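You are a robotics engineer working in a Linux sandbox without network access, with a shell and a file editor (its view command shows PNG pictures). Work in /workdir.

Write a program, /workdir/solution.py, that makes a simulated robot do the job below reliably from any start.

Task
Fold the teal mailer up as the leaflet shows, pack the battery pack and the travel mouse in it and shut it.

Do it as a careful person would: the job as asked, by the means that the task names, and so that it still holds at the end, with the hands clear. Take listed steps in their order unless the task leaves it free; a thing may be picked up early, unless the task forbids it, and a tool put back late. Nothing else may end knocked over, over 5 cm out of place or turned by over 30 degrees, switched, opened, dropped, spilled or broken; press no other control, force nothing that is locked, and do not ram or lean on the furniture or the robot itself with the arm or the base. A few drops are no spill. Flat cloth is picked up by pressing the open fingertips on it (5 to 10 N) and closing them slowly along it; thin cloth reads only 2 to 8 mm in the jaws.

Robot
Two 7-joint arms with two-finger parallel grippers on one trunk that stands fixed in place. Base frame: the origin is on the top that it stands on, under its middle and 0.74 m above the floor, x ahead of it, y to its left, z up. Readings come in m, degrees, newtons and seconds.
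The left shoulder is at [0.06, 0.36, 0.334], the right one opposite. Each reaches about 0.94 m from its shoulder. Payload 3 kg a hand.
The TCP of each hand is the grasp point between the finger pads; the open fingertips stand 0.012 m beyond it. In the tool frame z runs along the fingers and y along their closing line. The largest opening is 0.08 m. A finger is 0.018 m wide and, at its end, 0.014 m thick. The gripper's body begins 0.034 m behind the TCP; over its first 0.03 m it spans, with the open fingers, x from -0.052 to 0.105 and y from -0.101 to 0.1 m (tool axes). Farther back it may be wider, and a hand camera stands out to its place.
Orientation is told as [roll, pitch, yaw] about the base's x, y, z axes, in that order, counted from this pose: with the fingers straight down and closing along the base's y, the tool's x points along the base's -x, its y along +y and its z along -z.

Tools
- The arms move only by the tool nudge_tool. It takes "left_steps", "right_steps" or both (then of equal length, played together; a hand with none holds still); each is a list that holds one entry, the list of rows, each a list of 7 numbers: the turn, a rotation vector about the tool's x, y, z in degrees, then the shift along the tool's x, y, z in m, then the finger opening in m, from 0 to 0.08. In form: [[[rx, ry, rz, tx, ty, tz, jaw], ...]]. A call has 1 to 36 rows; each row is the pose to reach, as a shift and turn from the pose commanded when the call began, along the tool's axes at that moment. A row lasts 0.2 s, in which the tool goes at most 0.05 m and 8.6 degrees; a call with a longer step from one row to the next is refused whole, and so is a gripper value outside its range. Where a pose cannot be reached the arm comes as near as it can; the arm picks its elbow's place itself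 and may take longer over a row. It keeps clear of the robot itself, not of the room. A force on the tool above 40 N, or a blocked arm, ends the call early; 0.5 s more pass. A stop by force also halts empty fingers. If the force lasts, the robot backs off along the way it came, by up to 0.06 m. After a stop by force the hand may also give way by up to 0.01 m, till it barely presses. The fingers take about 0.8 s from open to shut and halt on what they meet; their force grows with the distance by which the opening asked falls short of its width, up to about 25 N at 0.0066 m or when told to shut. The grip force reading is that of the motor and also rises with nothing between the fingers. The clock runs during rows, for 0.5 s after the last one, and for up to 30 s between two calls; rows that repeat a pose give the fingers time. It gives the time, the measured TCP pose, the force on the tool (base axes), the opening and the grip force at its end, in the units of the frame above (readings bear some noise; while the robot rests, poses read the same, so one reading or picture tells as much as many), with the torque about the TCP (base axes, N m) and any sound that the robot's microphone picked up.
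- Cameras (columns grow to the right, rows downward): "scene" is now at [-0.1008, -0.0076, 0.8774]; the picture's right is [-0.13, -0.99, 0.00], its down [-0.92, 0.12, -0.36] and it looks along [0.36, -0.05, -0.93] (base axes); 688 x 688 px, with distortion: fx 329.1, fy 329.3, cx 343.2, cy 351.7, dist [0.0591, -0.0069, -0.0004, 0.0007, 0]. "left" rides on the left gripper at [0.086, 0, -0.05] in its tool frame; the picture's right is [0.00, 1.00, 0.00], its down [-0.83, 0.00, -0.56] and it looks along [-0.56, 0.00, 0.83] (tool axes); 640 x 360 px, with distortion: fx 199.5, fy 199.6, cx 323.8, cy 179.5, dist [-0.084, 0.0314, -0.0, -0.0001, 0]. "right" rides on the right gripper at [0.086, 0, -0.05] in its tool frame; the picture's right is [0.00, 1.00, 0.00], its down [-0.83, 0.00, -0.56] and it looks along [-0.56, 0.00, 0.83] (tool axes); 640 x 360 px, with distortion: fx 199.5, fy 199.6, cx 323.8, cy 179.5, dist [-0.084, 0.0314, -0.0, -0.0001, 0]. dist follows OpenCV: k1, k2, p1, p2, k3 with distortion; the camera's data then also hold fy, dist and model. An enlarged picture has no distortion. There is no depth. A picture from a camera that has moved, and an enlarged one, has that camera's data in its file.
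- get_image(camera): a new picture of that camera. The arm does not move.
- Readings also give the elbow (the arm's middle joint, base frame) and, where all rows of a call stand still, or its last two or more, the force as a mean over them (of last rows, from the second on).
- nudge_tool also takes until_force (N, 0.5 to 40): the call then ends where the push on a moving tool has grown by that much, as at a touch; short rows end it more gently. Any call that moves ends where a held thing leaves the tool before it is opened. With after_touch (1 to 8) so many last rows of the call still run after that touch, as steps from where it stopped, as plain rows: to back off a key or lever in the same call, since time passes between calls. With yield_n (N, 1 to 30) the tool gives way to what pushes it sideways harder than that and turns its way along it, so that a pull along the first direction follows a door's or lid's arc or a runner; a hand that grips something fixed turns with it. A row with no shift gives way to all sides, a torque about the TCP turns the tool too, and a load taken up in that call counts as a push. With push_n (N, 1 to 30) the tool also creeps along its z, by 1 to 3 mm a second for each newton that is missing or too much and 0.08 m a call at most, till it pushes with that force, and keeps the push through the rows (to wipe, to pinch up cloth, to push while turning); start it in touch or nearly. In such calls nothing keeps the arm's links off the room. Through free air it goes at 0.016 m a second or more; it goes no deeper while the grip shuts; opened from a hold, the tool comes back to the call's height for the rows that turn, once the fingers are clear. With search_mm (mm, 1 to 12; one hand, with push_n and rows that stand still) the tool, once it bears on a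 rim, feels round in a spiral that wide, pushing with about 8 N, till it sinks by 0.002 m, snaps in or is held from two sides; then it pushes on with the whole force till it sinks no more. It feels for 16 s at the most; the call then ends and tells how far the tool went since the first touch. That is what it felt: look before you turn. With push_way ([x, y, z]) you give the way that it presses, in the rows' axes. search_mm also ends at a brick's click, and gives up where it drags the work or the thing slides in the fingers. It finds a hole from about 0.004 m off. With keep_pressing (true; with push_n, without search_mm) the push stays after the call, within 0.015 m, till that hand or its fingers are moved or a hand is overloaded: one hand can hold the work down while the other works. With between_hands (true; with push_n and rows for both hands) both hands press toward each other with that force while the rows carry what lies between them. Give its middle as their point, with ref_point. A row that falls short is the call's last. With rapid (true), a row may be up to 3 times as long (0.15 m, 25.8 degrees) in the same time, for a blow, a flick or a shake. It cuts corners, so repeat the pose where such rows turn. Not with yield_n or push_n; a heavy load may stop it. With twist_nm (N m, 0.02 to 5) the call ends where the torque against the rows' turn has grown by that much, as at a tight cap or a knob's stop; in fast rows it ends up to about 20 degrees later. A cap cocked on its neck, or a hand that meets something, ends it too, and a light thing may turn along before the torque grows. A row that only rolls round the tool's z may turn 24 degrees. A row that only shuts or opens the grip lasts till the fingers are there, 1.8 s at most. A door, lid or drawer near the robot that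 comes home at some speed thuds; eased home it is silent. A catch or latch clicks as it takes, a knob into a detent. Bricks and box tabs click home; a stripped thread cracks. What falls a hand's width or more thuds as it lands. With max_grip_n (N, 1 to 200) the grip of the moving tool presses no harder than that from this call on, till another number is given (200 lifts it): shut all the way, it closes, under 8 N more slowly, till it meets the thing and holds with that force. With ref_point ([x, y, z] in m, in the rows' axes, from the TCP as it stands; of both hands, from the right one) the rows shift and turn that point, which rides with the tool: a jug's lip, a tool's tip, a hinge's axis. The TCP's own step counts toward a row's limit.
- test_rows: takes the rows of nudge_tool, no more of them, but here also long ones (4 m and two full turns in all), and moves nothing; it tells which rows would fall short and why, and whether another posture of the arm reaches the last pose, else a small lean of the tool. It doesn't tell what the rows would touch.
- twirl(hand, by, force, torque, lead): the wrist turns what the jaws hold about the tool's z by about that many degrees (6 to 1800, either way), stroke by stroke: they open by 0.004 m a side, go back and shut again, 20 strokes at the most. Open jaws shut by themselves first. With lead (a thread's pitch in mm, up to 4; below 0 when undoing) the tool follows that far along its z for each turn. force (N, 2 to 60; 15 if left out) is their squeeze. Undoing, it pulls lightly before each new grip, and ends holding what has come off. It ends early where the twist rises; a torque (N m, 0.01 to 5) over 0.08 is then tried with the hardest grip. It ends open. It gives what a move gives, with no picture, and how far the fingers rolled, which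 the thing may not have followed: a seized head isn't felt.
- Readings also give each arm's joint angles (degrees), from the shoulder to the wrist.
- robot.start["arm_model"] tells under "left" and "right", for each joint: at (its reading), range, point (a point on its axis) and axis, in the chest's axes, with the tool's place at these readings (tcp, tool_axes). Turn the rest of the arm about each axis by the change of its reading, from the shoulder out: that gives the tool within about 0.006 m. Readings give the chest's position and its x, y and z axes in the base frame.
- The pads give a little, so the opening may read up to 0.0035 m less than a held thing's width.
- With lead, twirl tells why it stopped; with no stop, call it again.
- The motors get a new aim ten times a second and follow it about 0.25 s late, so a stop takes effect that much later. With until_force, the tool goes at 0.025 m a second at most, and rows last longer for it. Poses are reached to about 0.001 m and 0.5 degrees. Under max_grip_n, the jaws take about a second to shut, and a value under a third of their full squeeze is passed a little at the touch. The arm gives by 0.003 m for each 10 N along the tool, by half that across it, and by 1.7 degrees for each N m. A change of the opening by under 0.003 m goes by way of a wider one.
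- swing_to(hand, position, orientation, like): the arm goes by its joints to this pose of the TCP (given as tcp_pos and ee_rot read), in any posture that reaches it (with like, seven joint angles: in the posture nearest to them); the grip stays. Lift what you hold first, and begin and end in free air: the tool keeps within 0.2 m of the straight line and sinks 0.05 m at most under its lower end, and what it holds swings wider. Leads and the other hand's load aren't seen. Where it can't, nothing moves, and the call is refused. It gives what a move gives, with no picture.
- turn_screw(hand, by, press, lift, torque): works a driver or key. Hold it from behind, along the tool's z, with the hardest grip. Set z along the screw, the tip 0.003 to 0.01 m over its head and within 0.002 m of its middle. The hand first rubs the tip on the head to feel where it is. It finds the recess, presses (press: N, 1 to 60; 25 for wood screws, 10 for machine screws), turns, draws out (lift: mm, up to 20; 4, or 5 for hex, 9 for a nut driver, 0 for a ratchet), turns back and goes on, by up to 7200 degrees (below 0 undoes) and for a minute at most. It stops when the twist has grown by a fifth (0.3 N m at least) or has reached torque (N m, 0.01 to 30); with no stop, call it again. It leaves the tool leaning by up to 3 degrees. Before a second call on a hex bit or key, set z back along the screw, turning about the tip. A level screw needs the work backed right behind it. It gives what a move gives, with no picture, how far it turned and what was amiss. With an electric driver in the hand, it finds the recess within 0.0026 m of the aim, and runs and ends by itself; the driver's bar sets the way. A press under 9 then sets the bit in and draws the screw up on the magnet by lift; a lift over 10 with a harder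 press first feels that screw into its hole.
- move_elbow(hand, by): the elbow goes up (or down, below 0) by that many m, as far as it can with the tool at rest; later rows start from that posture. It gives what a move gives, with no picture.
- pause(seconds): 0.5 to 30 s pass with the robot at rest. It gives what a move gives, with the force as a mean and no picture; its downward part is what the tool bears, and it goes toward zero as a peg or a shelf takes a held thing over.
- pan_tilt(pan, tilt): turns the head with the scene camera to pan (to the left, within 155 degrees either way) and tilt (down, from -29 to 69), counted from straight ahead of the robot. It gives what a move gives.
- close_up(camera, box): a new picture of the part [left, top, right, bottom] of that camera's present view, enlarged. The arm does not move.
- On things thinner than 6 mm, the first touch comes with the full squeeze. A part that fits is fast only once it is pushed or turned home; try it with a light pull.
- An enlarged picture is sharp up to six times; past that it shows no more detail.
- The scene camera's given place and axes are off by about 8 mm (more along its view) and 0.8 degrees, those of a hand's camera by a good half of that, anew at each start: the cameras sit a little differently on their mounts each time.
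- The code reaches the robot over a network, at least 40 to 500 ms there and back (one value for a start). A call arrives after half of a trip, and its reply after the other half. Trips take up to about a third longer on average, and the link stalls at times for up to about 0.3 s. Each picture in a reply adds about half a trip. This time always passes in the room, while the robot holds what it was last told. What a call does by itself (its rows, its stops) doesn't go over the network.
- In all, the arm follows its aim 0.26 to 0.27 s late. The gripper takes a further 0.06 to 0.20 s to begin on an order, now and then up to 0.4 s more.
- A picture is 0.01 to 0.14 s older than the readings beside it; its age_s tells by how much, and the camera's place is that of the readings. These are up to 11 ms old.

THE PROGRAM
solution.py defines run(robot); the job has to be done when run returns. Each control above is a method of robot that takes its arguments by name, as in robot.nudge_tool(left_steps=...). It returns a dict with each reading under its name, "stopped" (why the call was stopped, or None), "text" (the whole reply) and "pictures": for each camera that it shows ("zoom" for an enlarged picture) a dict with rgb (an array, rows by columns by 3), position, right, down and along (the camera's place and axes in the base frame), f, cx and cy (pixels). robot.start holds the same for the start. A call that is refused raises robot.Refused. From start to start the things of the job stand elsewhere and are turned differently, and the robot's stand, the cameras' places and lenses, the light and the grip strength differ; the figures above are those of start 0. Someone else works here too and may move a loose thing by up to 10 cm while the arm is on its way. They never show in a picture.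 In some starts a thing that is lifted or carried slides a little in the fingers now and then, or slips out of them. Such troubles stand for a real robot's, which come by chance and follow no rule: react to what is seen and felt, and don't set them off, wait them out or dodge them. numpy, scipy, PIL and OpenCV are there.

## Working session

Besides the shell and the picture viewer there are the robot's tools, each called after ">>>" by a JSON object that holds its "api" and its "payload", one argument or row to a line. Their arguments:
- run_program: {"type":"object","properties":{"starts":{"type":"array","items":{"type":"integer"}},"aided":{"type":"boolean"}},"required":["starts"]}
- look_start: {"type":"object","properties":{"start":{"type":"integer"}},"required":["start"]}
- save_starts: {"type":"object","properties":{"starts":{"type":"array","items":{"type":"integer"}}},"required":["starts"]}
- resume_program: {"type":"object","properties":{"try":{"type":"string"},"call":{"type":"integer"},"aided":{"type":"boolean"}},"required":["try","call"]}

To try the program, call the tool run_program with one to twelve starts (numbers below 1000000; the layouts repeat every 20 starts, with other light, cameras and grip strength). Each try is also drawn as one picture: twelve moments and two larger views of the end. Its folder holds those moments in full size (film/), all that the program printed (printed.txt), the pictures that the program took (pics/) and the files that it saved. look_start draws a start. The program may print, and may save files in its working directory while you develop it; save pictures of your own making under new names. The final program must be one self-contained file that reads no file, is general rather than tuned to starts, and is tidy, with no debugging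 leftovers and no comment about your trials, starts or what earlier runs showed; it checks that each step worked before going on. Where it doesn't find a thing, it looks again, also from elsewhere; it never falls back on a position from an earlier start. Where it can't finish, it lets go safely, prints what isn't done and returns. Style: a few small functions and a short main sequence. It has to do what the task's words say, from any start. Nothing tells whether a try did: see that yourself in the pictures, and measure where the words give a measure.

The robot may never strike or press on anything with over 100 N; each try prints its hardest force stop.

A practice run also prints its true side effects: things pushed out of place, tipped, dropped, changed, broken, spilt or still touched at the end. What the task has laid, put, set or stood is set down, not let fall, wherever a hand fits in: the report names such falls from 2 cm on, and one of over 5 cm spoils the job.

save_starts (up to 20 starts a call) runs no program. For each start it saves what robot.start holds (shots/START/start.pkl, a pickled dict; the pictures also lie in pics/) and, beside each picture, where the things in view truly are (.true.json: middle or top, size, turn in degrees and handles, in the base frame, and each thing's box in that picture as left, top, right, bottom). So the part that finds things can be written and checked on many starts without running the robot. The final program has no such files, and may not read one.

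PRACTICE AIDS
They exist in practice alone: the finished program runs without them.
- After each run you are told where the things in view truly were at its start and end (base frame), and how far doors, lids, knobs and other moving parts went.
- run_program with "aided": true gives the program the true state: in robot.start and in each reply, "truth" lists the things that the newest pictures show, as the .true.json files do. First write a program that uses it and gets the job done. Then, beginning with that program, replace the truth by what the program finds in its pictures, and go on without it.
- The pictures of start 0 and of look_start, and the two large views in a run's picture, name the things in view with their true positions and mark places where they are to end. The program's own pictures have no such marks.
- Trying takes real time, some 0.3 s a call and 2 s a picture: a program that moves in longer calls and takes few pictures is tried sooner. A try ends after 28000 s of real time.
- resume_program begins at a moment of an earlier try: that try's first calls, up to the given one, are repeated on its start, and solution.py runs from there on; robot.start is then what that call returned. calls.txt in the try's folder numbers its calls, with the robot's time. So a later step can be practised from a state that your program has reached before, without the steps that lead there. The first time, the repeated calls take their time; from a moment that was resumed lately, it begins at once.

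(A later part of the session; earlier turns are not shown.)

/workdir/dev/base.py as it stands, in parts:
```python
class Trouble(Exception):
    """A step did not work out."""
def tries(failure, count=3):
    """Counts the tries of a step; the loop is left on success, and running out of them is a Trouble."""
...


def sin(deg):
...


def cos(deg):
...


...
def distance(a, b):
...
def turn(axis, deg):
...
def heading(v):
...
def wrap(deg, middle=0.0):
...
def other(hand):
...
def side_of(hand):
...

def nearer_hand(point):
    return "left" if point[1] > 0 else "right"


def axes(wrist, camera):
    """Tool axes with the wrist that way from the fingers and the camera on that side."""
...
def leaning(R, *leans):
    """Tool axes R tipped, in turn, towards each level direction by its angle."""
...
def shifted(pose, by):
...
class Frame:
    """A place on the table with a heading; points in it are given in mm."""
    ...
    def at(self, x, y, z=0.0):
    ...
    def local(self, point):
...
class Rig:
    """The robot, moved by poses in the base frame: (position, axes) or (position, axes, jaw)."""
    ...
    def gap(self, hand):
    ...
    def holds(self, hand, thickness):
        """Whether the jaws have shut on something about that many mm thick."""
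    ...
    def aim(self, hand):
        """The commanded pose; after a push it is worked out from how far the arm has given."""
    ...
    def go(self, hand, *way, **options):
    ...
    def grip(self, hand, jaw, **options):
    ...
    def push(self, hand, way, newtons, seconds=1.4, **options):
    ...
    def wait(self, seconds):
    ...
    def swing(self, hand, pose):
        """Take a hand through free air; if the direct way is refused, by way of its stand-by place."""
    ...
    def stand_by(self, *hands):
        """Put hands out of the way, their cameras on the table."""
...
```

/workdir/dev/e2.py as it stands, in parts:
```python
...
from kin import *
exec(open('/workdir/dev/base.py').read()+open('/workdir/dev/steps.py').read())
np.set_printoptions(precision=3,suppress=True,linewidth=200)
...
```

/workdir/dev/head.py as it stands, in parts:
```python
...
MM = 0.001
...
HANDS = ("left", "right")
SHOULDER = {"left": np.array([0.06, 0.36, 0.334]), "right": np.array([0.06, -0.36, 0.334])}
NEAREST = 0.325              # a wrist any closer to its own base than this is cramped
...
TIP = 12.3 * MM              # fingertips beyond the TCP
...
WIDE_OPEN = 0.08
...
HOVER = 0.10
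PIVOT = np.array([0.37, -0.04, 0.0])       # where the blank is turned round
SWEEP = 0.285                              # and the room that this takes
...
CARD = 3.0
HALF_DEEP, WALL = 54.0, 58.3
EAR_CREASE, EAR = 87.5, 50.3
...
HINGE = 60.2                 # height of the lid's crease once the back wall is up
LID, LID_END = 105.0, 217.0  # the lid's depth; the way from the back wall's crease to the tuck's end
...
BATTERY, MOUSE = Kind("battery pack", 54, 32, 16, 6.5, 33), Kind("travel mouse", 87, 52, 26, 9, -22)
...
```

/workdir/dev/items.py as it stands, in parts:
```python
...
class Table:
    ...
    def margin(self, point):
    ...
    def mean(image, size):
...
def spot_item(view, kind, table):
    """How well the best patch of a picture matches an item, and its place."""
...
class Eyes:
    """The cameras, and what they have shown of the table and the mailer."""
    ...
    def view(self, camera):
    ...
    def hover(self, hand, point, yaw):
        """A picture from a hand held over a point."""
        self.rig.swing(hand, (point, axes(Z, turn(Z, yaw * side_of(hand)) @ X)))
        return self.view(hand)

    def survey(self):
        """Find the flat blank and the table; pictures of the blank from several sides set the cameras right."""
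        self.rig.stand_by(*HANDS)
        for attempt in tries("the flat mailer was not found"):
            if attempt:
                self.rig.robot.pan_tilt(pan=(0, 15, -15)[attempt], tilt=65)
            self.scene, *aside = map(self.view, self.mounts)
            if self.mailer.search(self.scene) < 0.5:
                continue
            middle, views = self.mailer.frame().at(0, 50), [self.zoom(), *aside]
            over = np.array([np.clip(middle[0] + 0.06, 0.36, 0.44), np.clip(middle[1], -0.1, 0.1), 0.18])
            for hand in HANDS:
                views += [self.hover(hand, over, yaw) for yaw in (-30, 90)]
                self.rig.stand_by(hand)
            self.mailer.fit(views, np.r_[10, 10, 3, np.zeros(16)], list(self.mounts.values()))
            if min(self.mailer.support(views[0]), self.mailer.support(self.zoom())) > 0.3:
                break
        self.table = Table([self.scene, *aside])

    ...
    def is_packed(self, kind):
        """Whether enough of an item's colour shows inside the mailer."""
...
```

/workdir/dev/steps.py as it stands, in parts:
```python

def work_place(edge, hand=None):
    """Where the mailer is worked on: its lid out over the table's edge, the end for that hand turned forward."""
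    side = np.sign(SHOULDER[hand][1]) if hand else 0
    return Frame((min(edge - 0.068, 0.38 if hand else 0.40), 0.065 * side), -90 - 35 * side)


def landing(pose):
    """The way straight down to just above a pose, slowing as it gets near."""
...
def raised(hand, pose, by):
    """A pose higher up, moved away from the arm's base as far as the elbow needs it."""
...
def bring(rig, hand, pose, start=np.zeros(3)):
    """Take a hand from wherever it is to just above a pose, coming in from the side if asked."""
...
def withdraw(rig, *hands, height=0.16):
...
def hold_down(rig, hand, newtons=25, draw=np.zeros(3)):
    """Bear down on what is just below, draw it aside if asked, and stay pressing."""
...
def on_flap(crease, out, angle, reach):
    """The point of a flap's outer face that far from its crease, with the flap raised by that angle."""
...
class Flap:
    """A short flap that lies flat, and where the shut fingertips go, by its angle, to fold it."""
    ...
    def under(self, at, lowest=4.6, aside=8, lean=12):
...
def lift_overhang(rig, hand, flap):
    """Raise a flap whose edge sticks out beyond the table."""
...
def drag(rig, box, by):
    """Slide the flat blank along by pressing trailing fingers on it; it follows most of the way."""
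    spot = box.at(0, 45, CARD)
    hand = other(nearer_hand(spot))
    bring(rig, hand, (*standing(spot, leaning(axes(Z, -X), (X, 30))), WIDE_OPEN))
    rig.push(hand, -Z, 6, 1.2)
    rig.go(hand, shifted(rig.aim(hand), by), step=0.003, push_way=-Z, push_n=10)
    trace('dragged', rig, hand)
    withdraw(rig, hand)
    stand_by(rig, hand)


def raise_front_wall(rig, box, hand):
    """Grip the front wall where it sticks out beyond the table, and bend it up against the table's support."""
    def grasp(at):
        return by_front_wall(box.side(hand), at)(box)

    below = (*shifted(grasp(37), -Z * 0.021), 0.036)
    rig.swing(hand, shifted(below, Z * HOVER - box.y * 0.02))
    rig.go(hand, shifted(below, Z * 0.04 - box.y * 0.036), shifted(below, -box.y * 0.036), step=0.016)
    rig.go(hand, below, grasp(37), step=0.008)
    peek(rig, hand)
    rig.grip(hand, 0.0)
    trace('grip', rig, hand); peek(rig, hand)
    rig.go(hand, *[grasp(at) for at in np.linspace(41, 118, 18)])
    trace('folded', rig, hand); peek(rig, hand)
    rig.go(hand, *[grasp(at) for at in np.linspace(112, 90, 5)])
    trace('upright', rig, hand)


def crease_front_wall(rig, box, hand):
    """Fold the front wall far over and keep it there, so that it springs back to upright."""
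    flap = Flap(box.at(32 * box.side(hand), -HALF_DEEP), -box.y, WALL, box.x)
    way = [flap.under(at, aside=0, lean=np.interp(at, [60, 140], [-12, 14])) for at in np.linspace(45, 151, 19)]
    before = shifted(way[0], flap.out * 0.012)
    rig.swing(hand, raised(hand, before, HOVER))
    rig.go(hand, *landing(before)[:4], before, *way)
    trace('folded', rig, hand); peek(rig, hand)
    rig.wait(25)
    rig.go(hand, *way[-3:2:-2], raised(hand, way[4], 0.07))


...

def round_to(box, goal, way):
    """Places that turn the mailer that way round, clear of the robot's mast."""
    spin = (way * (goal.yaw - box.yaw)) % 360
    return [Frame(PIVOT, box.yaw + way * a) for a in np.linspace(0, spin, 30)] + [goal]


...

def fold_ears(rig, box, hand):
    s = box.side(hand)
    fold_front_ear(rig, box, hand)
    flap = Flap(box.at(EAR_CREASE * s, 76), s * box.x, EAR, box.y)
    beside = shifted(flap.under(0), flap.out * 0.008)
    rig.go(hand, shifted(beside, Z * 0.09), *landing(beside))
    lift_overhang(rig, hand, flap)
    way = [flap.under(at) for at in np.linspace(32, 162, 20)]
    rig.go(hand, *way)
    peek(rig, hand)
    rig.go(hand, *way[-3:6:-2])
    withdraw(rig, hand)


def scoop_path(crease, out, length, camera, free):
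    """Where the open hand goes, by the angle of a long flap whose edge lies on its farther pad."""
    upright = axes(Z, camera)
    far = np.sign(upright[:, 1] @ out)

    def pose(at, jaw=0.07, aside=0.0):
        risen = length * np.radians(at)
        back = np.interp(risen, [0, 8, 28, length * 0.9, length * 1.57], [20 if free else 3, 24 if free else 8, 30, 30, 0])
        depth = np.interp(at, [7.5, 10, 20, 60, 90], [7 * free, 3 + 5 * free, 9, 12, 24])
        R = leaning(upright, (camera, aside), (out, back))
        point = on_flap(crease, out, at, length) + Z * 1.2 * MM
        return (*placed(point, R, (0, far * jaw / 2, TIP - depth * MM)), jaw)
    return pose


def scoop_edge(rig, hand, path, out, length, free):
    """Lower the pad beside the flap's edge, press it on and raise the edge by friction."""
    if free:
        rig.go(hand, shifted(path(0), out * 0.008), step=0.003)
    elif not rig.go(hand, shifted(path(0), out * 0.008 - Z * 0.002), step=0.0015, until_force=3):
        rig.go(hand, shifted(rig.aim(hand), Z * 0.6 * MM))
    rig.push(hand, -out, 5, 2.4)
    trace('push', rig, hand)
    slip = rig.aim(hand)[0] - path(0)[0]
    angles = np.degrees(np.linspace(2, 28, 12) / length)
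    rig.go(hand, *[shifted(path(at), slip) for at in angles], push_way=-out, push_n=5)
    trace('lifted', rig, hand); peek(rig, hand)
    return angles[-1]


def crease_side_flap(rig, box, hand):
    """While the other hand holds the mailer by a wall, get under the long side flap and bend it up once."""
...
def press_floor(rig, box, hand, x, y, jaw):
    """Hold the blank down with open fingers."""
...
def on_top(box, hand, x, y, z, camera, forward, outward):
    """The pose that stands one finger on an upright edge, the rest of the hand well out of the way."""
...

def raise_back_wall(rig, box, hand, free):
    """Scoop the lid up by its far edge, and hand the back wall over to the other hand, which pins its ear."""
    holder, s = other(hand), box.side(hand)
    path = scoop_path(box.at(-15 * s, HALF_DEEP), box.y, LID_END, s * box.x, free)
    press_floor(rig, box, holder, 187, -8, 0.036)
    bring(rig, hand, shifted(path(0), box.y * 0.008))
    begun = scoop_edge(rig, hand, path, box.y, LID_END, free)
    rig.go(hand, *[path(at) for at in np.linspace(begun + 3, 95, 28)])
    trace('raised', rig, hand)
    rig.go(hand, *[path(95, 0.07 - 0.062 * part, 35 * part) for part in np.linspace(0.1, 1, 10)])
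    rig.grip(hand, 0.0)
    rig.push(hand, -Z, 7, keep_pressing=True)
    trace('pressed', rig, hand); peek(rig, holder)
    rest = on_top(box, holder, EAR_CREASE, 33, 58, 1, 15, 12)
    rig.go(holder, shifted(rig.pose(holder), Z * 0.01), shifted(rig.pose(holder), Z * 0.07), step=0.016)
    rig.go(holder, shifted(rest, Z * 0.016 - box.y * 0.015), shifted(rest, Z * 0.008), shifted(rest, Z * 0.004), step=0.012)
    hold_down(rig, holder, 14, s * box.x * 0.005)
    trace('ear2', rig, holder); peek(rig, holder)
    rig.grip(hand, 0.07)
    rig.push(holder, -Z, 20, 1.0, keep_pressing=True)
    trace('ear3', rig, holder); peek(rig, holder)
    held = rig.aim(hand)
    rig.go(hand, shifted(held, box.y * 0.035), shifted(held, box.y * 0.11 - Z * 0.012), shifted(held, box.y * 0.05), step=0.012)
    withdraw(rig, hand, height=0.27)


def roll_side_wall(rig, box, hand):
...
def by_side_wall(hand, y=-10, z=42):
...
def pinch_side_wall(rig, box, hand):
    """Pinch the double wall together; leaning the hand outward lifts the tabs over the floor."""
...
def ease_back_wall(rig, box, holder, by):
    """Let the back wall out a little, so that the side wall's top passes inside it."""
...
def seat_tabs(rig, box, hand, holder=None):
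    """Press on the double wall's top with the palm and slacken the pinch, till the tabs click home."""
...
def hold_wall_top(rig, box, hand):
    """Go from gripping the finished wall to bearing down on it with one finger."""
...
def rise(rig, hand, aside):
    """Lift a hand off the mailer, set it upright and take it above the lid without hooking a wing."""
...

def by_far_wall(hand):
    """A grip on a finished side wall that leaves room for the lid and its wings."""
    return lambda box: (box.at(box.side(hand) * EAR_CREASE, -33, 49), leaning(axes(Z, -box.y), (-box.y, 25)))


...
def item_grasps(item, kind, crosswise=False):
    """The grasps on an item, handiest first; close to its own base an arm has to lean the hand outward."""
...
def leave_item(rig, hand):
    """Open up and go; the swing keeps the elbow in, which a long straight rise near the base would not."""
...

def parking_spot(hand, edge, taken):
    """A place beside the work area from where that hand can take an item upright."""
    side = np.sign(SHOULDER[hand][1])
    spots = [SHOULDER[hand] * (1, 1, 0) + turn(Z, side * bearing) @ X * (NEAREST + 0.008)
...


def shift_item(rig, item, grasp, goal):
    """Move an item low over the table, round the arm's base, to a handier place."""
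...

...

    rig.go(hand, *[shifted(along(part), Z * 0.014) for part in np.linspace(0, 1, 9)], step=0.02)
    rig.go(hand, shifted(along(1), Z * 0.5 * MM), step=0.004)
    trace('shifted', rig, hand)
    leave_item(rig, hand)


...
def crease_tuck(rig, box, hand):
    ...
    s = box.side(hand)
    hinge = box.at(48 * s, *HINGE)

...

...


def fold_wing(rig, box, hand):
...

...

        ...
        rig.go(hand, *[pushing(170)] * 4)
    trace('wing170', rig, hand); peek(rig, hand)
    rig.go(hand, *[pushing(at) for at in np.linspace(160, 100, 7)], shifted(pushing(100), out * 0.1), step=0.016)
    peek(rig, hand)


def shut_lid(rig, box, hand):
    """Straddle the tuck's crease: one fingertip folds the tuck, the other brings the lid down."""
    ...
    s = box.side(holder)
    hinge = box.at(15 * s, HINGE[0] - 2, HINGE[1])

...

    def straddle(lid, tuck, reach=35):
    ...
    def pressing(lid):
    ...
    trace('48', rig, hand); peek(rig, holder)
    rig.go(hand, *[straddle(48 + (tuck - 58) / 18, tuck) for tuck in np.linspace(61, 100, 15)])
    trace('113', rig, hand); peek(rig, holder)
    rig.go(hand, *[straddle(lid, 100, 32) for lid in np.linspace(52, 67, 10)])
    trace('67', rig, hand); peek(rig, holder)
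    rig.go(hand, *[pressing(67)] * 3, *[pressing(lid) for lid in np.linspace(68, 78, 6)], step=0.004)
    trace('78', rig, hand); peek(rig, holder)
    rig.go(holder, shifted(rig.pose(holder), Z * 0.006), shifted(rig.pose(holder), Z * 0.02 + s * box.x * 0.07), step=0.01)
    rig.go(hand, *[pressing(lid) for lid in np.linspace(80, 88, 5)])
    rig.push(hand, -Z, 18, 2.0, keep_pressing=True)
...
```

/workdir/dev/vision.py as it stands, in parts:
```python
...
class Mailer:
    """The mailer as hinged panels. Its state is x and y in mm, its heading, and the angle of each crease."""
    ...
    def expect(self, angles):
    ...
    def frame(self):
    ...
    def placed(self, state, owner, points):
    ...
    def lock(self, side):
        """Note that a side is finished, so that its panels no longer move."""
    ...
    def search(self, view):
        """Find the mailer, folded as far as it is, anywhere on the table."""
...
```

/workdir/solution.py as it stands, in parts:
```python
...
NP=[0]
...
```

View /workdir/pics/m.png

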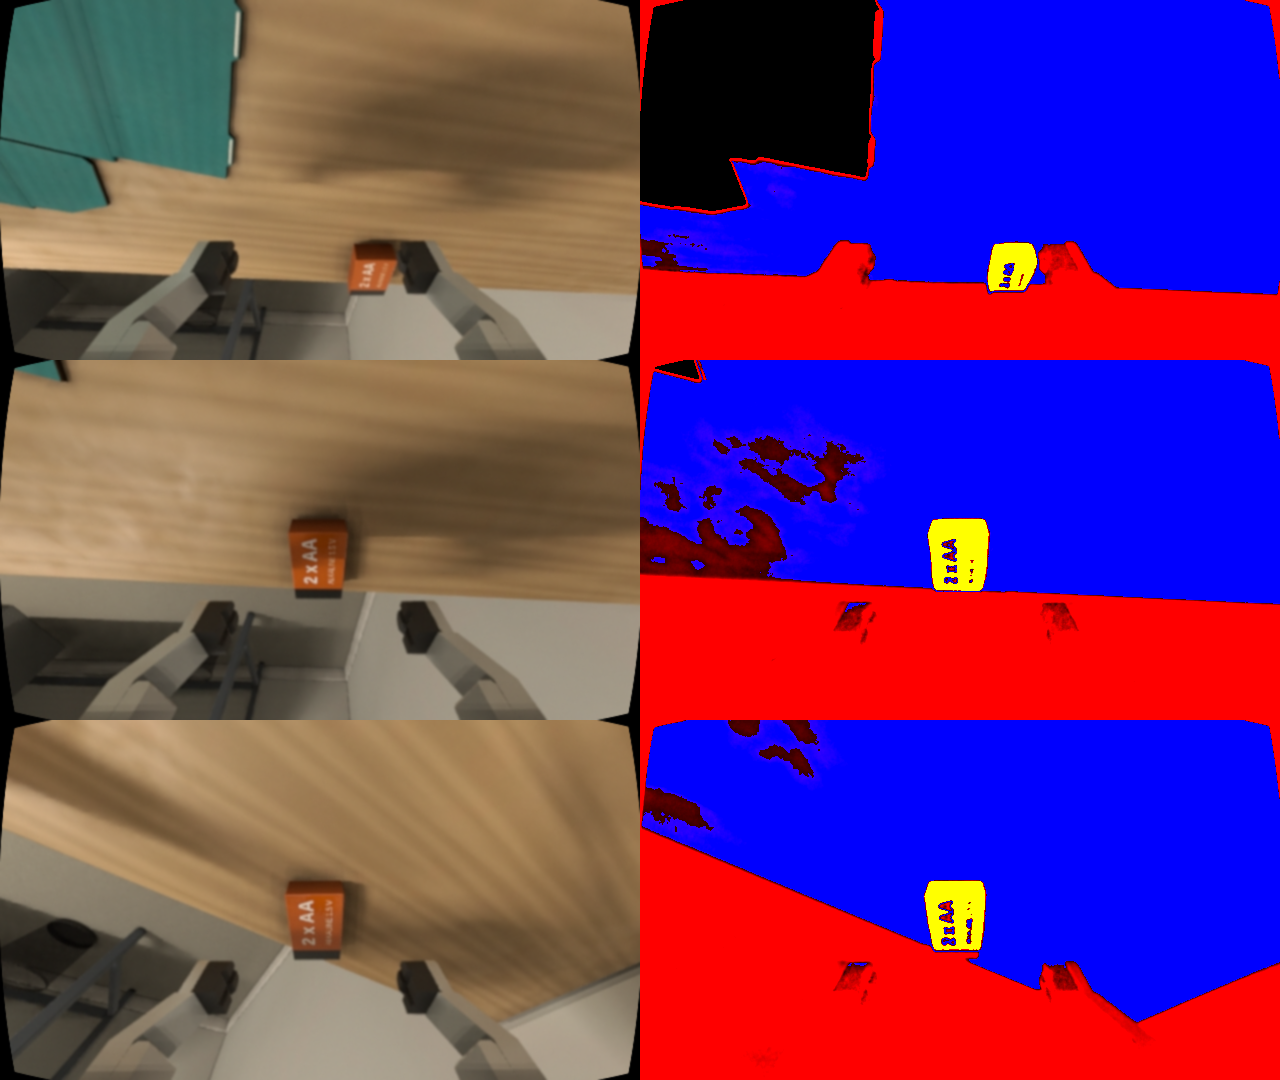

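```bash
cd /workdir; python - <<'E'
import re
s=open('dev/steps.py').read()
def sub(a,b):
    global s
    assert s.count(a)==1,(s.count(a),a)
    s=s.replace(a,b)
def cut(name):
    global s
    m=re.search(r'def %s\(.*?(?=\n\n\n(def|class) |\Z)'%name,s,re.S); assert m,name
    s=s[:m.start()]+'@@'+s[m.end():]
def put(name,new):
    global s
    cut(name); s=s.replace('@@',new.strip('\n')) if new else s.replace('@@\n\n\n','')
put('work_place','''
def work_place(table, hand=None):
    """Where the mailer is worked on: its lid out over the table's edge, the end for that hand turned forward."""
    side = side_of(hand) if hand else 0
    return Frame((min(table.edge - 0.072, 0.38 if hand else 0.40), 0.065 * side), -90 - 35 * side)
''')
put('stand_by',''); put('nearer_hand',''); put('by_far_wall',''); put('pick','')
s=s.replace('stand_by(rig, hand)','rig.stand_by(hand)').replace('np.sign(SHOULDER[hand][1])','side_of(hand)')
put('raise_front_wall','''
def raise_front_wall(rig, box, hand):
    """Grip the front wall where it sticks out beyond the table and bend it up; tells whether it is held."""
    def grasp(at):
        return by_front_wall(box.side(hand), at)(box)

    below = (*shifted(grasp(37), -Z * 0.021), 0.036)
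    rig.swing(hand, shifted(below, Z * HOVER - box.y * 0.02))
    rig.go(hand, shifted(below, Z * 0.04 - box.y * 0.036), shifted(below, -box.y * 0.036), step=0.016)
    rig.go(hand, below, grasp(37), step=0.008)
    rig.grip(hand, 0.0)
    trace('grip', rig, hand); peek(rig, hand)
    if rig.holds(hand, CARD):
        rig.go(hand, *[grasp(at) for at in (*np.linspace(41, 118, 18), *np.linspace(112, 90, 5))])
    trace('upright', rig, hand)
    return rig.holds(hand, CARD)
''')
put('take','''
def take(rig, hand, pose):
    """Grip a wall from above; tells whether it is held."""
    rig.swing(hand, raised(hand, pose, HOVER))
    if rig.go(hand, (*shifted(pose, Z * 0.05), 0.07), pose, step=0.016):
        rig.grip(hand, 0.0)
    trace('grip', rig, hand)
    return rig.holds(hand, CARD)
''')
put('carry','''
def carry(rig, hand, grasp, box, goal):
    """Take the mailer, gripped by a wall, to a goal; far round it goes clockwise, clear of the robot's mast."""
    spin = (box.yaw - goal.yaw) % 360
    stops = [Frame(PIVOT, box.yaw - a) for a in np.linspace(0, spin, 30)] if 80 < spin < 280 and heading(box.y) % 360 > 40 else []
    rig.go(hand, *[shifted(grasp(place), Z * 0.012) for place in (box, *stops, goal)], step=0.015, carrying=True)
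    p, R = rig.aim(hand)
    rig.go(hand, (np.r_[p[:2], grasp(goal)[0][2]], R), step=0.004)
    trace('down', rig, hand)
''')
put('by_front_wall','''
def by_front_wall(camera, at=90, reach=40.5):
    """A grip on the front wall, raised by that angle, with the camera towards that end."""
    def grasp(box):
        along = Z * sin(at) - box.y * cos(at)
        return box.at(25 * camera, -HALF_DEEP - 2 * sin(at), CARD / 2) + along * reach * MM, axes(along, camera * box.x)
    return grasp
''')
put('round_to','')
put('let_go','''
def let_go(rig, hand):
    rig.grip(hand, 0.07)
    withdraw(rig, hand)
''')
put('fold_ears','''
def fold_back_ear(rig, box, hand):
    s = box.side(hand)
    flap = Flap(box.at(EAR_CREASE * s, 76), s * box.x, EAR, box.y)
    beside = shifted(flap.under(0), flap.out * 0.008)
    if distance(rig.pose(hand)[0], beside[0]) > 0.2:
        rig.swing(hand, shifted(beside, Z * HOVER))
    rig.go(hand, shifted(beside, Z * 0.09), *landing(beside))
    lift_overhang(rig, hand, flap)
    way = [flap.under(at) for at in np.linspace(32, 162, 20)]
    rig.go(hand, *way)
    peek(rig, hand)
    rig.go(hand, *way[-3:6:-2])
''')
put('scoop_path','''
def scoop_path(box, hand):
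    """Where the open hand goes, by the angle of the back wall, with the tuck's edge on its farther pad."""
    s = box.side(hand)
    upright = axes(Z, s * box.x)
    far = np.sign(upright[:, 1] @ box.y)

    def pose(at, jaw=0.07, aside=0.0):
        R = leaning(upright, (s * box.x, aside), (box.y, np.interp(at, [0, 2.1, 7.4, 51.6, 90], [20, 24, 30, 30, 0])))
        depth = np.interp(at, [7.5, 10, 20, 60, 90], [7, 8, 9, 12, 24])
        point = on_flap(box.at(-15 * s, HALF_DEEP), box.y, at, LID_END) + Z * 1.2 * MM
        return (*placed(point, R, (0, far * jaw / 2, TIP - depth * MM)), jaw)
    return pose
''')
put('scoop_edge','')
put('raise_back_wall','''
def raise_lid(rig, box, hand, lying):
    """Scoop the lid up by its far edge, from the angle at which it lies, and grip it; tells whether it is held."""
    path, start = scoop_path(box, hand), 0 if lying < 8 else lying - 2
    bring(rig, hand, shifted(path(start), box.y * 0.008))
    rig.go(hand, shifted(path(start), box.y * 0.008), step=0.003)
    if start == 0:
        rig.push(hand, -box.y, 5, 2.4)
        slip = rig.aim(hand)[0] - path(0)[0]
        rig.go(hand, *[shifted(path(at), slip) for at in np.linspace(0.5, 7.4, 12)], push_way=-box.y, push_n=5)
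        trace('lifted', rig, hand)
    rig.go(hand, *[path(at) for at in np.linspace(max(start, 10.4), 95, 28)])
    rig.go(hand, *[path(95, 0.07 - 0.062 * part, 35 * part) for part in np.linspace(0.1, 1, 10)])
    rig.grip(hand, 0.0)
    trace('lid', rig, hand); peek(rig, other(hand))
    return rig.holds(hand, CARD)


def pin_back_wall(rig, box, hand):
    """Hand the raised back wall over to the other hand, which stands on its ear, and bend the lid out of the way."""
    holder = other(hand)
    rig.push(hand, -Z, 7, keep_pressing=True)
    rest = on_top(box, holder, EAR_CREASE, 33, 58, 1, 15, 12)
    rig.go(holder, shifted(rig.pose(holder), Z * 0.01), shifted(rig.pose(holder), Z * 0.07), step=0.016)
    rig.go(holder, shifted(rest, Z * 0.016 - box.y * 0.015), shifted(rest, Z * 0.008), shifted(rest, Z * 0.004), step=0.012)
    hold_down(rig, holder, 14, box.side(hand) * box.x * 0.005)
    rig.grip(hand, 0.07)
    rig.push(holder, -Z, 20, 1.0, keep_pressing=True)
    trace('ear3', rig, holder); peek(rig, holder)
    held = rig.aim(hand)
    rig.go(hand, shifted(held, box.y * 0.035), shifted(held, box.y * 0.11 - Z * 0.012), shifted(held, box.y * 0.05), step=0.012)
    withdraw(rig, hand, height=0.27)
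    ease_back_wall(rig, box, holder, 5)
''')
put('parking_spot','''
def free_spot(hand, kind, item, table, keep_off):
    """A place to which that hand can shift an item, at the given distances from some points, and take it again."""
    base = SHOULDER[hand] * (1, 1, 0)
    radii = NEAREST + 0.008, max(0.27, min(0.315, distance(item.origin, base)))

    def merit(spot):
        room = min(0.012, table.margin(spot) - kind.length * MM / 2, *(distance(spot, p) - gap for p, gap in keep_off))
        return room - 0.02 * distance(spot, item.origin) + 0.2 * distance(spot, base)

    return max((base + turn(Z, side_of(hand) * bearing) @ X * radius
                for bearing in range(-40, 3 if hand == "left" else 27, 2) for radius in radii), key=merit)
''')
sub('''    rig.go(hand, *[shifted(along(part), Z * 0.014) for part in np.linspace(0, 1, 9)], step=0.02)
    rig.go(hand, shifted(along(1), Z * 0.5 * MM), step=0.004)
''','''    rig.go(hand, *[shifted(along(part), Z * 0.014) for part in np.linspace(0, 1, 9)], step=0.02, carrying=True)
    set_down(rig, grasp)
''')
sub('''    trace('shifted', rig, hand)
    leave_item(rig, hand)
''','')
sub('''def shift_item(''','''def set_down(rig, grasp):
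    """Lower the hand to the height at which it took an item, and leave that there."""
    p, R = rig.aim(grasp.hand)
    if rig.holds(grasp.hand, grasp.width):
        rig.go(grasp.hand, (np.r_[p[:2], grasp.pose[0][2] + 0.5 * MM], R), step=0.004, until_force=12)
    trace('shifted', rig, grasp.hand)
    leave_item(rig, grasp.hand)


def shift_item(''')
put('pack','''
def lay_in(rig, box, grasp, kind):
    """Set the item that is held by its long sides down in the mailer; if it doesn't go in, on the table again."""
    hand, out = grasp.hand, box.side(grasp.hand) * box.x
    inside = placed(box.at(kind.place, 2, CARD + 9 + kind.low), axes(Z, -box.y))
    beside = placed(box.at(0, -20, 34 + kind.low) + out * 0.215, inside[1])
    over = shifted(inside, Z * 0.06)
    way = [shifted(grasp.pose, Z * 0.034), beside, shifted(beside, Z * 0.038), shifted(over, -box.y * 0.02), over]
    for pose in way:
        rig.go(hand, pose, step=0.02, carrying=True) or rig.holds(hand, kind.width) and rig.go(hand, pose, step=0.02)
        if not rig.holds(hand, kind.width):
            rig.go(hand, (*shifted(rig.pose(hand), Z * 0.04), WIDE_OPEN))
            return rig.stand_by(hand)
    peek(rig, hand)
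    rig.go(hand, shifted(inside, Z * 0.01), inside, step=0.008, until_force=10)
    trace('in', rig, hand)
    if rig.pose(hand)[0][2] > inside[0][2] + 0.008 and rig.holds(hand, kind.width):
        rig.go(hand, *way[::-1], step=0.02)
        return set_down(rig, grasp)
    rig.grip(hand, kind.width * MM + 0.005)
    rig.go(hand, shifted(inside, Z * 0.07), shifted(inside, Z * 0.08 - box.y * 0.03),
           shifted(inside, Z * 0.08 + out * 0.17 - box.y * 0.02), step=0.016)
    rig.stand_by(hand)
''')
sub('hinge = box.at(48 * s, *HINGE)','hinge = box.at(48 * s, HALF_DEEP + 5, HINGE)')
sub('hinge = box.at(15 * s, HINGE[0] - 2, HINGE[1])','hinge = box.at(15 * s, HALF_DEEP + 1, HINGE)')
sub('''    trace('wing170', rig, hand); peek(rig, hand)
''','''    trace('wing170', rig, hand); peek(rig, hand)
    rig.wait(6)
''')
sub('''(tuck - 58) / 18, tuck) for tuck in np.linspace(61, 100, 15)])''','''(tuck - 58) / 18, tuck) for tuck in np.linspace(61, 105, 16)])''')
sub('''    rig.go(hand, *[straddle(lid, 100, 32) for lid in np.linspace(52, 67, 10)])
    trace('67', rig, hand); peek(rig, holder)
    rig.go(hand, *[pressing(67)] * 3, *[pressing(lid) for lid in np.linspace(68, 78, 6)], step=0.004)
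''','''    rig.go(hand, *[straddle(lid, np.interp(lid, [67, 76], [105, 100]), np.interp(lid, [52, 67, 76], [35, 31, 22]))
                   for lid in np.linspace(52, 76, 16)])
    trace('76', rig, hand); peek(rig, holder)
    rig.go(hand, *[pressing(76)] * 3, *[pressing(lid) for lid in (78, 80)], step=0.004)
''')
sub("trace('78'","trace('80'"); sub("np.linspace(80, 88, 5)","np.linspace(82, 88, 4)")
sub('''    rig.wait(25)
    rig.go(hand, shifted(rig.pose(hand), Z * 0.03), step=0.004)''','''    rig.wait(20)
    rig.go(hand, shifted(rig.pose(hand), Z * 0.03), step=0.004)''')
open('dev/steps.py','w').write(s)
E
cat > dev/job.py <<'E'


def pick(rig, eyes, kind, choose):
    """Take an item, looking at it again from close by; gives its place and the grasp."""
    item = eyes.find(kind)
    for _ in tries(f"the {kind.name} could not be taken", 6):
        grasp = choose(item)
        hand, back = grasp.hand, -grasp.pose[1][:, 2]
        rig.swing(hand, shifted(grasp.pose, back * HOVER))
        rig.go(hand, (*shifted(grasp.pose, back * 0.06), WIDE_OPEN), *[shifted(grasp.pose, back * 0.036)] * 3)
        match, close = spot_item(eyes.view(hand), kind, eyes.table)
        twist = wrap(2 * (close.yaw - item.yaw)) / 2
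        note('close', kind, match, close)
        if match > 0.5 and distance(close.origin, item.origin) < 0.018 and abs(twist) < 15:
            pose = close.origin + turn(Z, twist) @ (grasp.pose[0] - item.origin), turn(Z, twist) @ grasp.pose[1]
            if rig.go(hand, *[shifted(pose, back * height * MM) for height in (34, 22, 13, 6, 0)]):
                rig.grip(hand, 0.0)
                trace('item', rig, hand)
                if rig.holds(hand, grasp.width):
                    return close, grasp._replace(pose=pose)
        leave_item(rig, hand)
        item = eyes.find(kind)


def clear_work_area(rig, eyes):
    """Move aside each item that the blank would sweep as it is turned."""
    box = eyes.mailer.frame()
    for kind, second in ((BATTERY, MOUSE), (MOUSE, BATTERY)):
        reach = SWEEP + kind.length * MM / 2
        for attempt in tries(f"the {kind.name} could not be moved aside", 4):
            if distance(eyes.find(kind).origin, PIVOT) > reach - 0.02 * (attempt > 0):
                break
            keep_off = [(PIVOT, reach), (eyes.find(second).origin, 0.1), (box.at(-180, 0), 0.1), (box.at(180, 0), 0.1)]
            item, grasp = pick(rig, eyes, kind, lambda item: item_grasps(item, kind)[0])
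            shift_item(rig, item, grasp, free_spot(grasp.hand, kind, item, eyes.table, keep_off))


def push_out(rig, eyes):
    """Slide the blank till its front wall sticks out beyond the table."""
    for _ in tries("the blank could not be slid to the table's edge", 8):
        box = eyes.look("front wall")
        crease = box.at(0, -HALF_DEEP)
        by = np.array([eyes.table.edge + 0.011 - crease[0], np.clip(crease[1], -0.07, 0.07) - crease[1], 0])
        if -0.03 < by[0] < 0.012 and abs(by[1]) < 0.06:
            return box
        drag(rig, box, by * min(1.3, 0.14 / np.linalg.norm(by)))


def move_mailer(rig, eyes, hand, camera, goal):
    """Carry the mailer by its front wall, which that hand may be holding already, till it is seen at a goal."""
    grasp = by_front_wall(camera)
    for _ in tries("the mailer could not be carried to its place", 4):
        box = eyes.mailer.frame()
        if rig.holds(hand, CARD) or take(rig, hand, grasp(box)):
            carry(rig, hand, grasp, box, goal)
            eyes.mailer.put(goal)
        let_go(rig, hand)
        rig.stand_by(hand)
        box = eyes.look("front wall")
        if distance(box.origin, goal.origin) < 0.014 and abs(wrap(box.yaw - goal.yaw)) < 6:
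            return


def fold_front_wall(rig, eyes):
    """Bend the front wall up at the table's edge, turn the blank round by it, and crease it to stand upright."""
    if eyes.table.edge > 0.51:
        raise Trouble("the table has no free edge within reach")
    for _ in tries("the front wall could not be gripped"):
        box = push_out(rig, eyes)
        hand = nearer_hand(box.at(0, -350))
        if raise_front_wall(rig, box, hand):
            break
        let_go(rig, hand)
        rig.stand_by(hand)
    eyes.mailer["front wall"] = 60
    move_mailer(rig, eyes, hand, box.side(hand), work_place(eyes.table, "right"))
    press_floor(rig, eyes.mailer.frame(), "left", 146, 34, WIDE_OPEN)
    for _ in tries("the front wall did not stay up"):
        crease_front_wall(rig, eyes.mailer.frame(), "right")
        eyes.look("front wall")
        if eyes.mailer["front wall"] > 80:
            return
        hold_down(rig, "left")


def fold_ears(rig, eyes, hand):
    """Fold in the two ears at that hand's end, while the other hand holds the blank down."""
    ears = {f"{hand} front ear": fold_front_ear, f"{hand} back ear": fold_back_ear}
    for _ in tries(f"the {hand} ears did not stay folded"):
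        for name, fold in ears.items():
            if eyes.mailer[name] < 76:
                fold(rig, eyes.mailer.frame(), hand)
                eyes.mailer[name] = 86
        withdraw(rig, hand)
        rig.stand_by(hand)
        eyes.look(*ears)
        if min(eyes.mailer[name] for name in ears) >= 76:
            return withdraw(rig, other(hand))
        hold_down(rig, other(hand))


def fold_all_ears(rig, eyes):
    fold_ears(rig, eyes, "right")
    rig.stand_by("left")
    eyes.look()
    move_mailer(rig, eyes, "right", 1, work_place(eyes.table, "left"))
    press_floor(rig, eyes.mailer.frame(), "right", 146, 34, WIDE_OPEN)
    fold_ears(rig, eyes, "left")


def bend_side_flap(rig, eyes, hand):
    """Bend a side flap up far enough to get a finger under it, while the other hand holds the mailer by a wall."""
    name = f"{hand} outer wall"
    for _ in tries(f"the {hand} side flap did not stay raised"):
        crease_side_flap(rig, eyes.mailer.frame(), hand)
        eyes.mailer[name] = 41
        eyes.look(name)
        if eyes.mailer[name] > 27:
            return


def raise_back_wall(rig, eyes):
    """Raise the back wall with the left hand; the right one ends up keeping it there."""
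    for _ in tries("the back wall could not be raised"):
        box = eyes.mailer.frame()
        press_floor(rig, box, "right", 187, -8, 0.036)
        if raise_lid(rig, box, "left", eyes.mailer["back wall"]):
            pin_back_wall(rig, box, "left")
            eyes.mailer.expect({"back wall": 84, "lid": -5, "right back ear": 100})
            eyes.look("back wall")
            if 76 < eyes.mailer["back wall"] < 96:
                return
        let_go(rig, "left")
        rise(rig, "right", box.side("right") * box.x * 0.025 - box.y * 0.02)
        rig.stand_by(*HANDS)
        eyes.look("back wall", "lid")


def close_side(rig, eyes, hand, holder=None):
    """Raise a side's outer wall, roll its inner wall over the ears and press the tabs home."""
    roll_side_wall(rig, eyes.mailer.frame(), hand)
    eyes.mailer.expect({f"{hand} outer wall": 90, f"{hand} wall top": 87, f"{hand} inner wall": 58})
    pinch_side_wall(rig, eyes.look(), hand)
    eyes.mailer.expect({f"{hand} wall top": 71, f"{hand} inner wall": 109})
    seat_tabs(rig, eyes.look(), hand, holder)
    eyes.mailer.lock(hand)


def build_left_side(rig, eyes):
    for _ in tries("the front wall could not be gripped"):
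        if take(rig, "right", by_front_wall(1)(eyes.look())):
            break
        let_go(rig, "right")
    eyes.mailer["front wall"] = 88
    bend_side_flap(rig, eyes, "left")
    let_go(rig, "right")
    eyes.look()
    raise_back_wall(rig, eyes)
    close_side(rig, eyes, "left", "right")
    box = eyes.mailer.frame()
    rise(rig, "right", box.side("right") * box.x * 0.025 - box.y * 0.02)
    rig.stand_by("right")


def build_right_side(rig, eyes):
    """The left hand, still at its finished wall, turns the mailer by it and then holds it down."""
    grasp, goal = by_side_wall("left"), work_place(eyes.table)
    eyes.mailer["right back ear"] = 86
    for _ in tries("the mailer could not be carried to its place", 4):
        rig.go("left", (*shifted(rig.pose("left"), Z * 0.008), 0.04))
        box = eyes.look()
        rig.go("left", grasp(box), step=0.012)
        rig.grip("left", 0.0)
        carry(rig, "left", grasp, box, goal)
        eyes.mailer.put(goal)
        box = eyes.look()
        if rig.holds("left", 9.3) and distance(box.origin, goal.origin) < 0.014 and abs(wrap(box.yaw - goal.yaw)) < 6:
            break
    bend_side_flap(rig, eyes, "right")
    hold_wall_top(rig, eyes.mailer.frame(), "left")
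    box = eyes.look()
    close_side(rig, eyes, "right")
    rise(rig, "left", Y * 0.025)
    rig.stand_by("left")
    rig.go("right", (*shifted(rig.pose("right"), Z * 0.008), 0.03), step=0.012)
    rise(rig, "right", -box.y * 0.005)
    rig.stand_by("right")


def pack(rig, eyes, kind):
    """Put an item in; one that can't be taken upright by its long sides is first shifted beside the mailer."""
    def choose(item):
        fit = [g for g in item_grasps(item, kind, True) if not g.lean and g.hand == nearer_hand(item.origin)]
        return (fit + item_grasps(item, kind))[0]

    for _ in tries(f"the {kind.name} could not be packed", 7):
        box = eyes.look()
        if eyes.is_packed(kind):
            return
        item, grasp = pick(rig, eyes, kind, choose)
        if grasp.lean or grasp.width != kind.width:
            keep_off = [(box.origin, 0.2), (SHOULDER[grasp.hand], NEAREST - 0.004)]
            shift_item(rig, item, grasp, free_spot(grasp.hand, kind, Frame(box.origin, 0), eyes.table, keep_off))
        else:
            lay_in(rig, eyes.look(), grasp, kind)


def fold_lid_flaps(rig, eyes, hand):
    """Fold the wing at that hand's end, the right hand the tuck first, while the other holds the front wall."""
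    holder, mailer = other(hand), eyes.mailer
    flaps = {"tuck": (crease_tuck, 30, 45)} if hand == "right" else {}
    flaps[f"{hand} wing"] = fold_wing, 86, 94
    for _ in tries(f"the lid's {hand} flaps did not stay folded"):
        box = mailer.frame()
        if take(rig, holder, by_front_wall(box.side(holder), reach=47)(box)):
            rig.push(holder, -Z, 12, keep_pressing=True)
            for name, (fold, least, usual) in flaps.items():
                if mailer[name] < least:
                    fold(rig, box, hand)
                    mailer[name] = usual
            rig.stand_by(hand)
        rig.grip(holder, 0.05)
        rig.go(holder, shifted(rig.pose(holder), Z * 0.03), step=0.012)
        rise(rig, holder, -box.y * 0.04)
        rig.stand_by(holder)
        eyes.look("lid", *flaps)
        if all(mailer[name] >= least for name, (_, least, _) in flaps.items()):
            return


def shut(rig, eyes):
    for _ in tries("the lid did not stay shut"):
        shut_lid(rig, eyes.mailer.frame(), "right")
        rig.stand_by(*HANDS)
        eyes.mailer.expect({"lid": 90, "tuck": 88})
        eyes.look("lid")
        if eyes.mailer["lid"] > 84:
            return
        eyes.look("tuck", "lid")


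def give_up(rig):
    """Set down what is held, open both hands and take them away."""
    for hand in HANDS:
        if rig.jaw[hand] == 0 and rig.gap(hand) > 0.02:
            p, R = rig.pose(hand)
            rig.go(hand, (np.r_[p[:2], 0.018], R), step=0.005, until_force=5)
        rig.grip(hand, 0.07)
        rise(rig, hand, np.zeros(3))


STAGES = (("finding the mailer", lambda rig, eyes: eyes.survey()),
          ("clearing the work area", clear_work_area),
          ("the front wall", fold_front_wall),
          ("the ears", fold_all_ears),
          ("the back wall and the left side", build_left_side),
          ("the right side", build_right_side),
          ("packing the battery pack", lambda rig, eyes: pack(rig, eyes, BATTERY)),
          ("packing the travel mouse", lambda rig, eyes: pack(rig, eyes, MOUSE)),
          ("the left wing", lambda rig, eyes: fold_lid_flaps(rig, eyes, "left")),
          ("the tuck and the right wing", lambda rig, eyes: fold_lid_flaps(rig, eyes, "right")),
          ("shutting the lid", shut))


def run(robot):
    rig = Rig(robot)
    eyes = Eyes(rig)
    for index, (_, stage) in enumerate(STAGES):
        try:
            stage(rig, eyes)
        except (Trouble, robot.Refused) as trouble:
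            give_up(rig)
            print(f"Stopped: {trouble}. Not done: {', '.join(name for name, _ in STAGES[index:])}.")
            return
    print("The mailer is folded, packed and shut.")
E
cat > dev/aid.py <<'E'

# ---------------------------------------------------------------- dev overlay (logging only)
import pickle, builtins, traceback
from PIL import Image
def log(*a):
    with open('log.txt','a') as f: builtins.print(*a,file=f)
def print(*a): log(*a); builtins.print(*a)
np.set_printoptions(precision=4,suppress=True,linewidth=200)
def trace(tag,rig,h):
    l=rig.now; d=(np.array(l[h+'_tcp_pos'])-rig.aim(h)[0])*1000
    log(f"{tag} t={l['time_s']:.0f} {h[0]} p{l[h+'_tcp_pos']} d{d.round(1)} F{l[h+'_contact_force']} g{l[h+'_finger_gap']} q{np.round(l[h+'_joint angles']).astype(int)}")
TRUTH={}; PICS={}; NP=[0]; CALLS=[0]; AIDED=[False]
NAME=lambda k:k.replace('lid wing','wing').replace('tuck flap','tuck')
def angles(T): return {NAME(t['name'][12:]):t['now'] for t in T if 'now' in t and 'mailer' in t['name']}
def short(k): return ''.join(w[0] for w in k.split()).upper() if ' ' in k else k
LAST={}
def ang(T):
    m=[t for t in T if t['name']=='teal mailer']; A=angles(T); ch={k:v for k,v in A.items() if abs(v-LAST.get(k,0))>1.5}; LAST.update(ch)
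    return ' '.join(f"{short(k)}={v:.0f}" for k,v in sorted(ch.items()))+(f"  @{m[0]['centre'][:2]} {m[0]['yaw']:.0f}"+(f" tilt{m[0]['tilt']}" if m[0]['tilt'] else '') if m else '')
def keep(rig,tag,pics,T):
    NP[0]+=1; name='p%02d'%NP[0]; Image.fromarray(list(pics.values())[0]['rgb']).save(name+'.png')
    pickle.dump(dict(pictures=pics,tag=tag,truth=T,reply={k:v for k,v in rig.now.items() if k not in('pictures','truth','text')}),open(name+'.pkl','wb')); return name
def peek(rig,cam='scene'):
    if not AIDED[0]: return
    r=rig.robot.get_image(camera=cam); T=r.get('truth',[]); log(' ',keep(rig,'peek',r['pictures'],T),cam[0],ang(T))
class Spy:
    def __init__(s,robot): s._r=robot; s.start=robot.start; s.Refused=robot.Refused; s.ey=0
    def __getattr__(s,name):
        def call(**k):
            try: r=getattr(s._r,name)(**k)
            except s.Refused as e: log('REFUSED',name,str(e)[:200]); raise
            CALLS[0]+=1; PICS.update(r.get('pictures') or {}); TRUTH.update({t['name']:t for t in r.get('truth',[])})
            if r.get('stopped') and 'as much as was asked' not in r['stopped']: log('STOP',r.get('time_s'),'#%d'%CALLS[0],name,r['stopped'][:150])
            if name in('nudge_tool','swing_to'):
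                extra=[x for x in r['text'].split('\n') if x and not x.startswith(('left_','right_','time_s','chest','head pan','left joints','right joints','stopped','stops so far')) and 'so far' not in x]
                if extra and name=='nudge_tool': log('TXT',r['time_s'],' | '.join(extra)[:200])
                y=r['left_elbow'][1]
                if y>.415 and abs(y-s.ey)>.01: log('ELBOW',round(r['time_s']),r['left_elbow'],np.round(r['left_joint angles']).astype(int))
                s.ey=y
            return r
        return call
PARTS={'left inner wall':(-.1854,0),'right inner wall':(.1854,0),'left outer wall':(-.1203,0),'right outer wall':(.1203,0),'back wall':(0,.0835)}
def true_box(r):
    T={t['name'][12:]:t for t in r['truth'] if 'teal mailer' in t['name']}; m=T['']; A=[(0,0)];B=[m['centre'][:2]]
    for k,v in PARTS.items():
        if k in T and abs(T[k]['now'])<2 and T[k]['centre'][2]<.004: A.append(v);B.append(T[k]['centre'][:2])
    A=np.array(A)@[1,1j];B=np.array(B)@[1,1j]
    if len(A)<3: return Frame(m['centre'],m['yaw'])
    w=np.sum((B-B.mean())*np.conj(A-A.mean()));w/=abs(w);c=B.mean()-w*A.mean()
    return Frame([c.real,c.imag],np.degrees(np.angle(w)))
def aside(): pass
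def note(tag,kind,match,f):
    t=TRUTH.get(kind.name); e=''
    if t: T=Frame(t['centre'],t['yaw']+90*(kind is MOUSE)); e='err %s %.0f'%(T.local(f.origin)[:2].round(1),wrap(2*(f.yaw-T.yaw))/2)
    log(' ',tag,kind.name,'%.2f'%match,f.origin[:2].round(3),round(f.yaw),e)
_look,_find,_follow,_survey=Eyes.look,Eyes.find,Mailer.follow,Eyes.survey; SUP=[]
def follow(s,*a): v=_follow(s,*a); SUP.append(round(v,2)); return v
def look(s,*ch):
    PICS.clear(); TRUTH.clear(); SUP.clear(); before=s.mailer.state.copy(); f=_look(s,*ch); T=list(TRUTH.values()); e=''
    name=keep(s.rig,('look',ch,before,s.mailer.state.copy(),s.mailer.loose.copy(),{k:v.copy() for k,v in s.mounts.items()}),dict(PICS),T)
    if 'teal mailer' in TRUTH:
        t=true_box(dict(truth=T)); e='err%s'%np.r_[t.local(f.origin)[:2],wrap(f.yaw-t.yaw)].round(1)
        e+=''.join(' !%s%+.0f'%(short(k),s.mailer[k]-v) for k,v in angles(T).items() if abs(s.mailer[k]-v)>(3 if k in ch else 9))
    else: e='%s %.0f'%(f.origin[:2].round(3),f.yaw)
    log(' ',name,'LOOK t=%.0f #%d'%(s.rig.now['time_s'],CALLS[0]),SUP,' '.join('%s~%.0f'%(short(k),s.mailer[k]) for k in ch),e,'|',ang(T)); return f
def find(s,kind):
    PICS.clear(); f=_find(s,kind); note('find '+keep(s.rig,'find',dict(PICS),list(TRUTH.values())),kind,0,f); return f
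def survey(s): _survey(s); log('edge %.3f'%s.table.edge,s.mailer.state[:3].round(1))
Eyes.look,Eyes.find,Mailer.follow,Eyes.survey=look,find,follow,survey
def staged(name,f):
    def g(rig,eyes):
        log('==',name,rig.now['time_s'],'#%d'%CALLS[0]); pickle.dump((eyes.mailer.state,eyes.mailer.loose,eyes.mounts,eyes.table and eyes.table.__dict__,CALLS[0]),open('stage%d.pkl'%[n for n,_ in STAGES].index(name),'wb')); f(rig,eyes)
    return name,g
STAGES=tuple(staged(*s) for s in STAGES); _run=run
def run(robot):
    AIDED[0]='truth' in robot.start
    try: _run(Spy(robot))
    except Exception: print(traceback.format_exc()[-900:])
E
cat > dev/mk.sh <<'E'
cd /workdir; cat dev/head.py dev/base.py dev/vision.py dev/items.py dev/steps.py dev/job.py dev/aid.py > solution.py; python dev/lint.py $1
E
sh dev/mk.sh u
```

```text
unused ['aside']
lint ok 1579 lines
```

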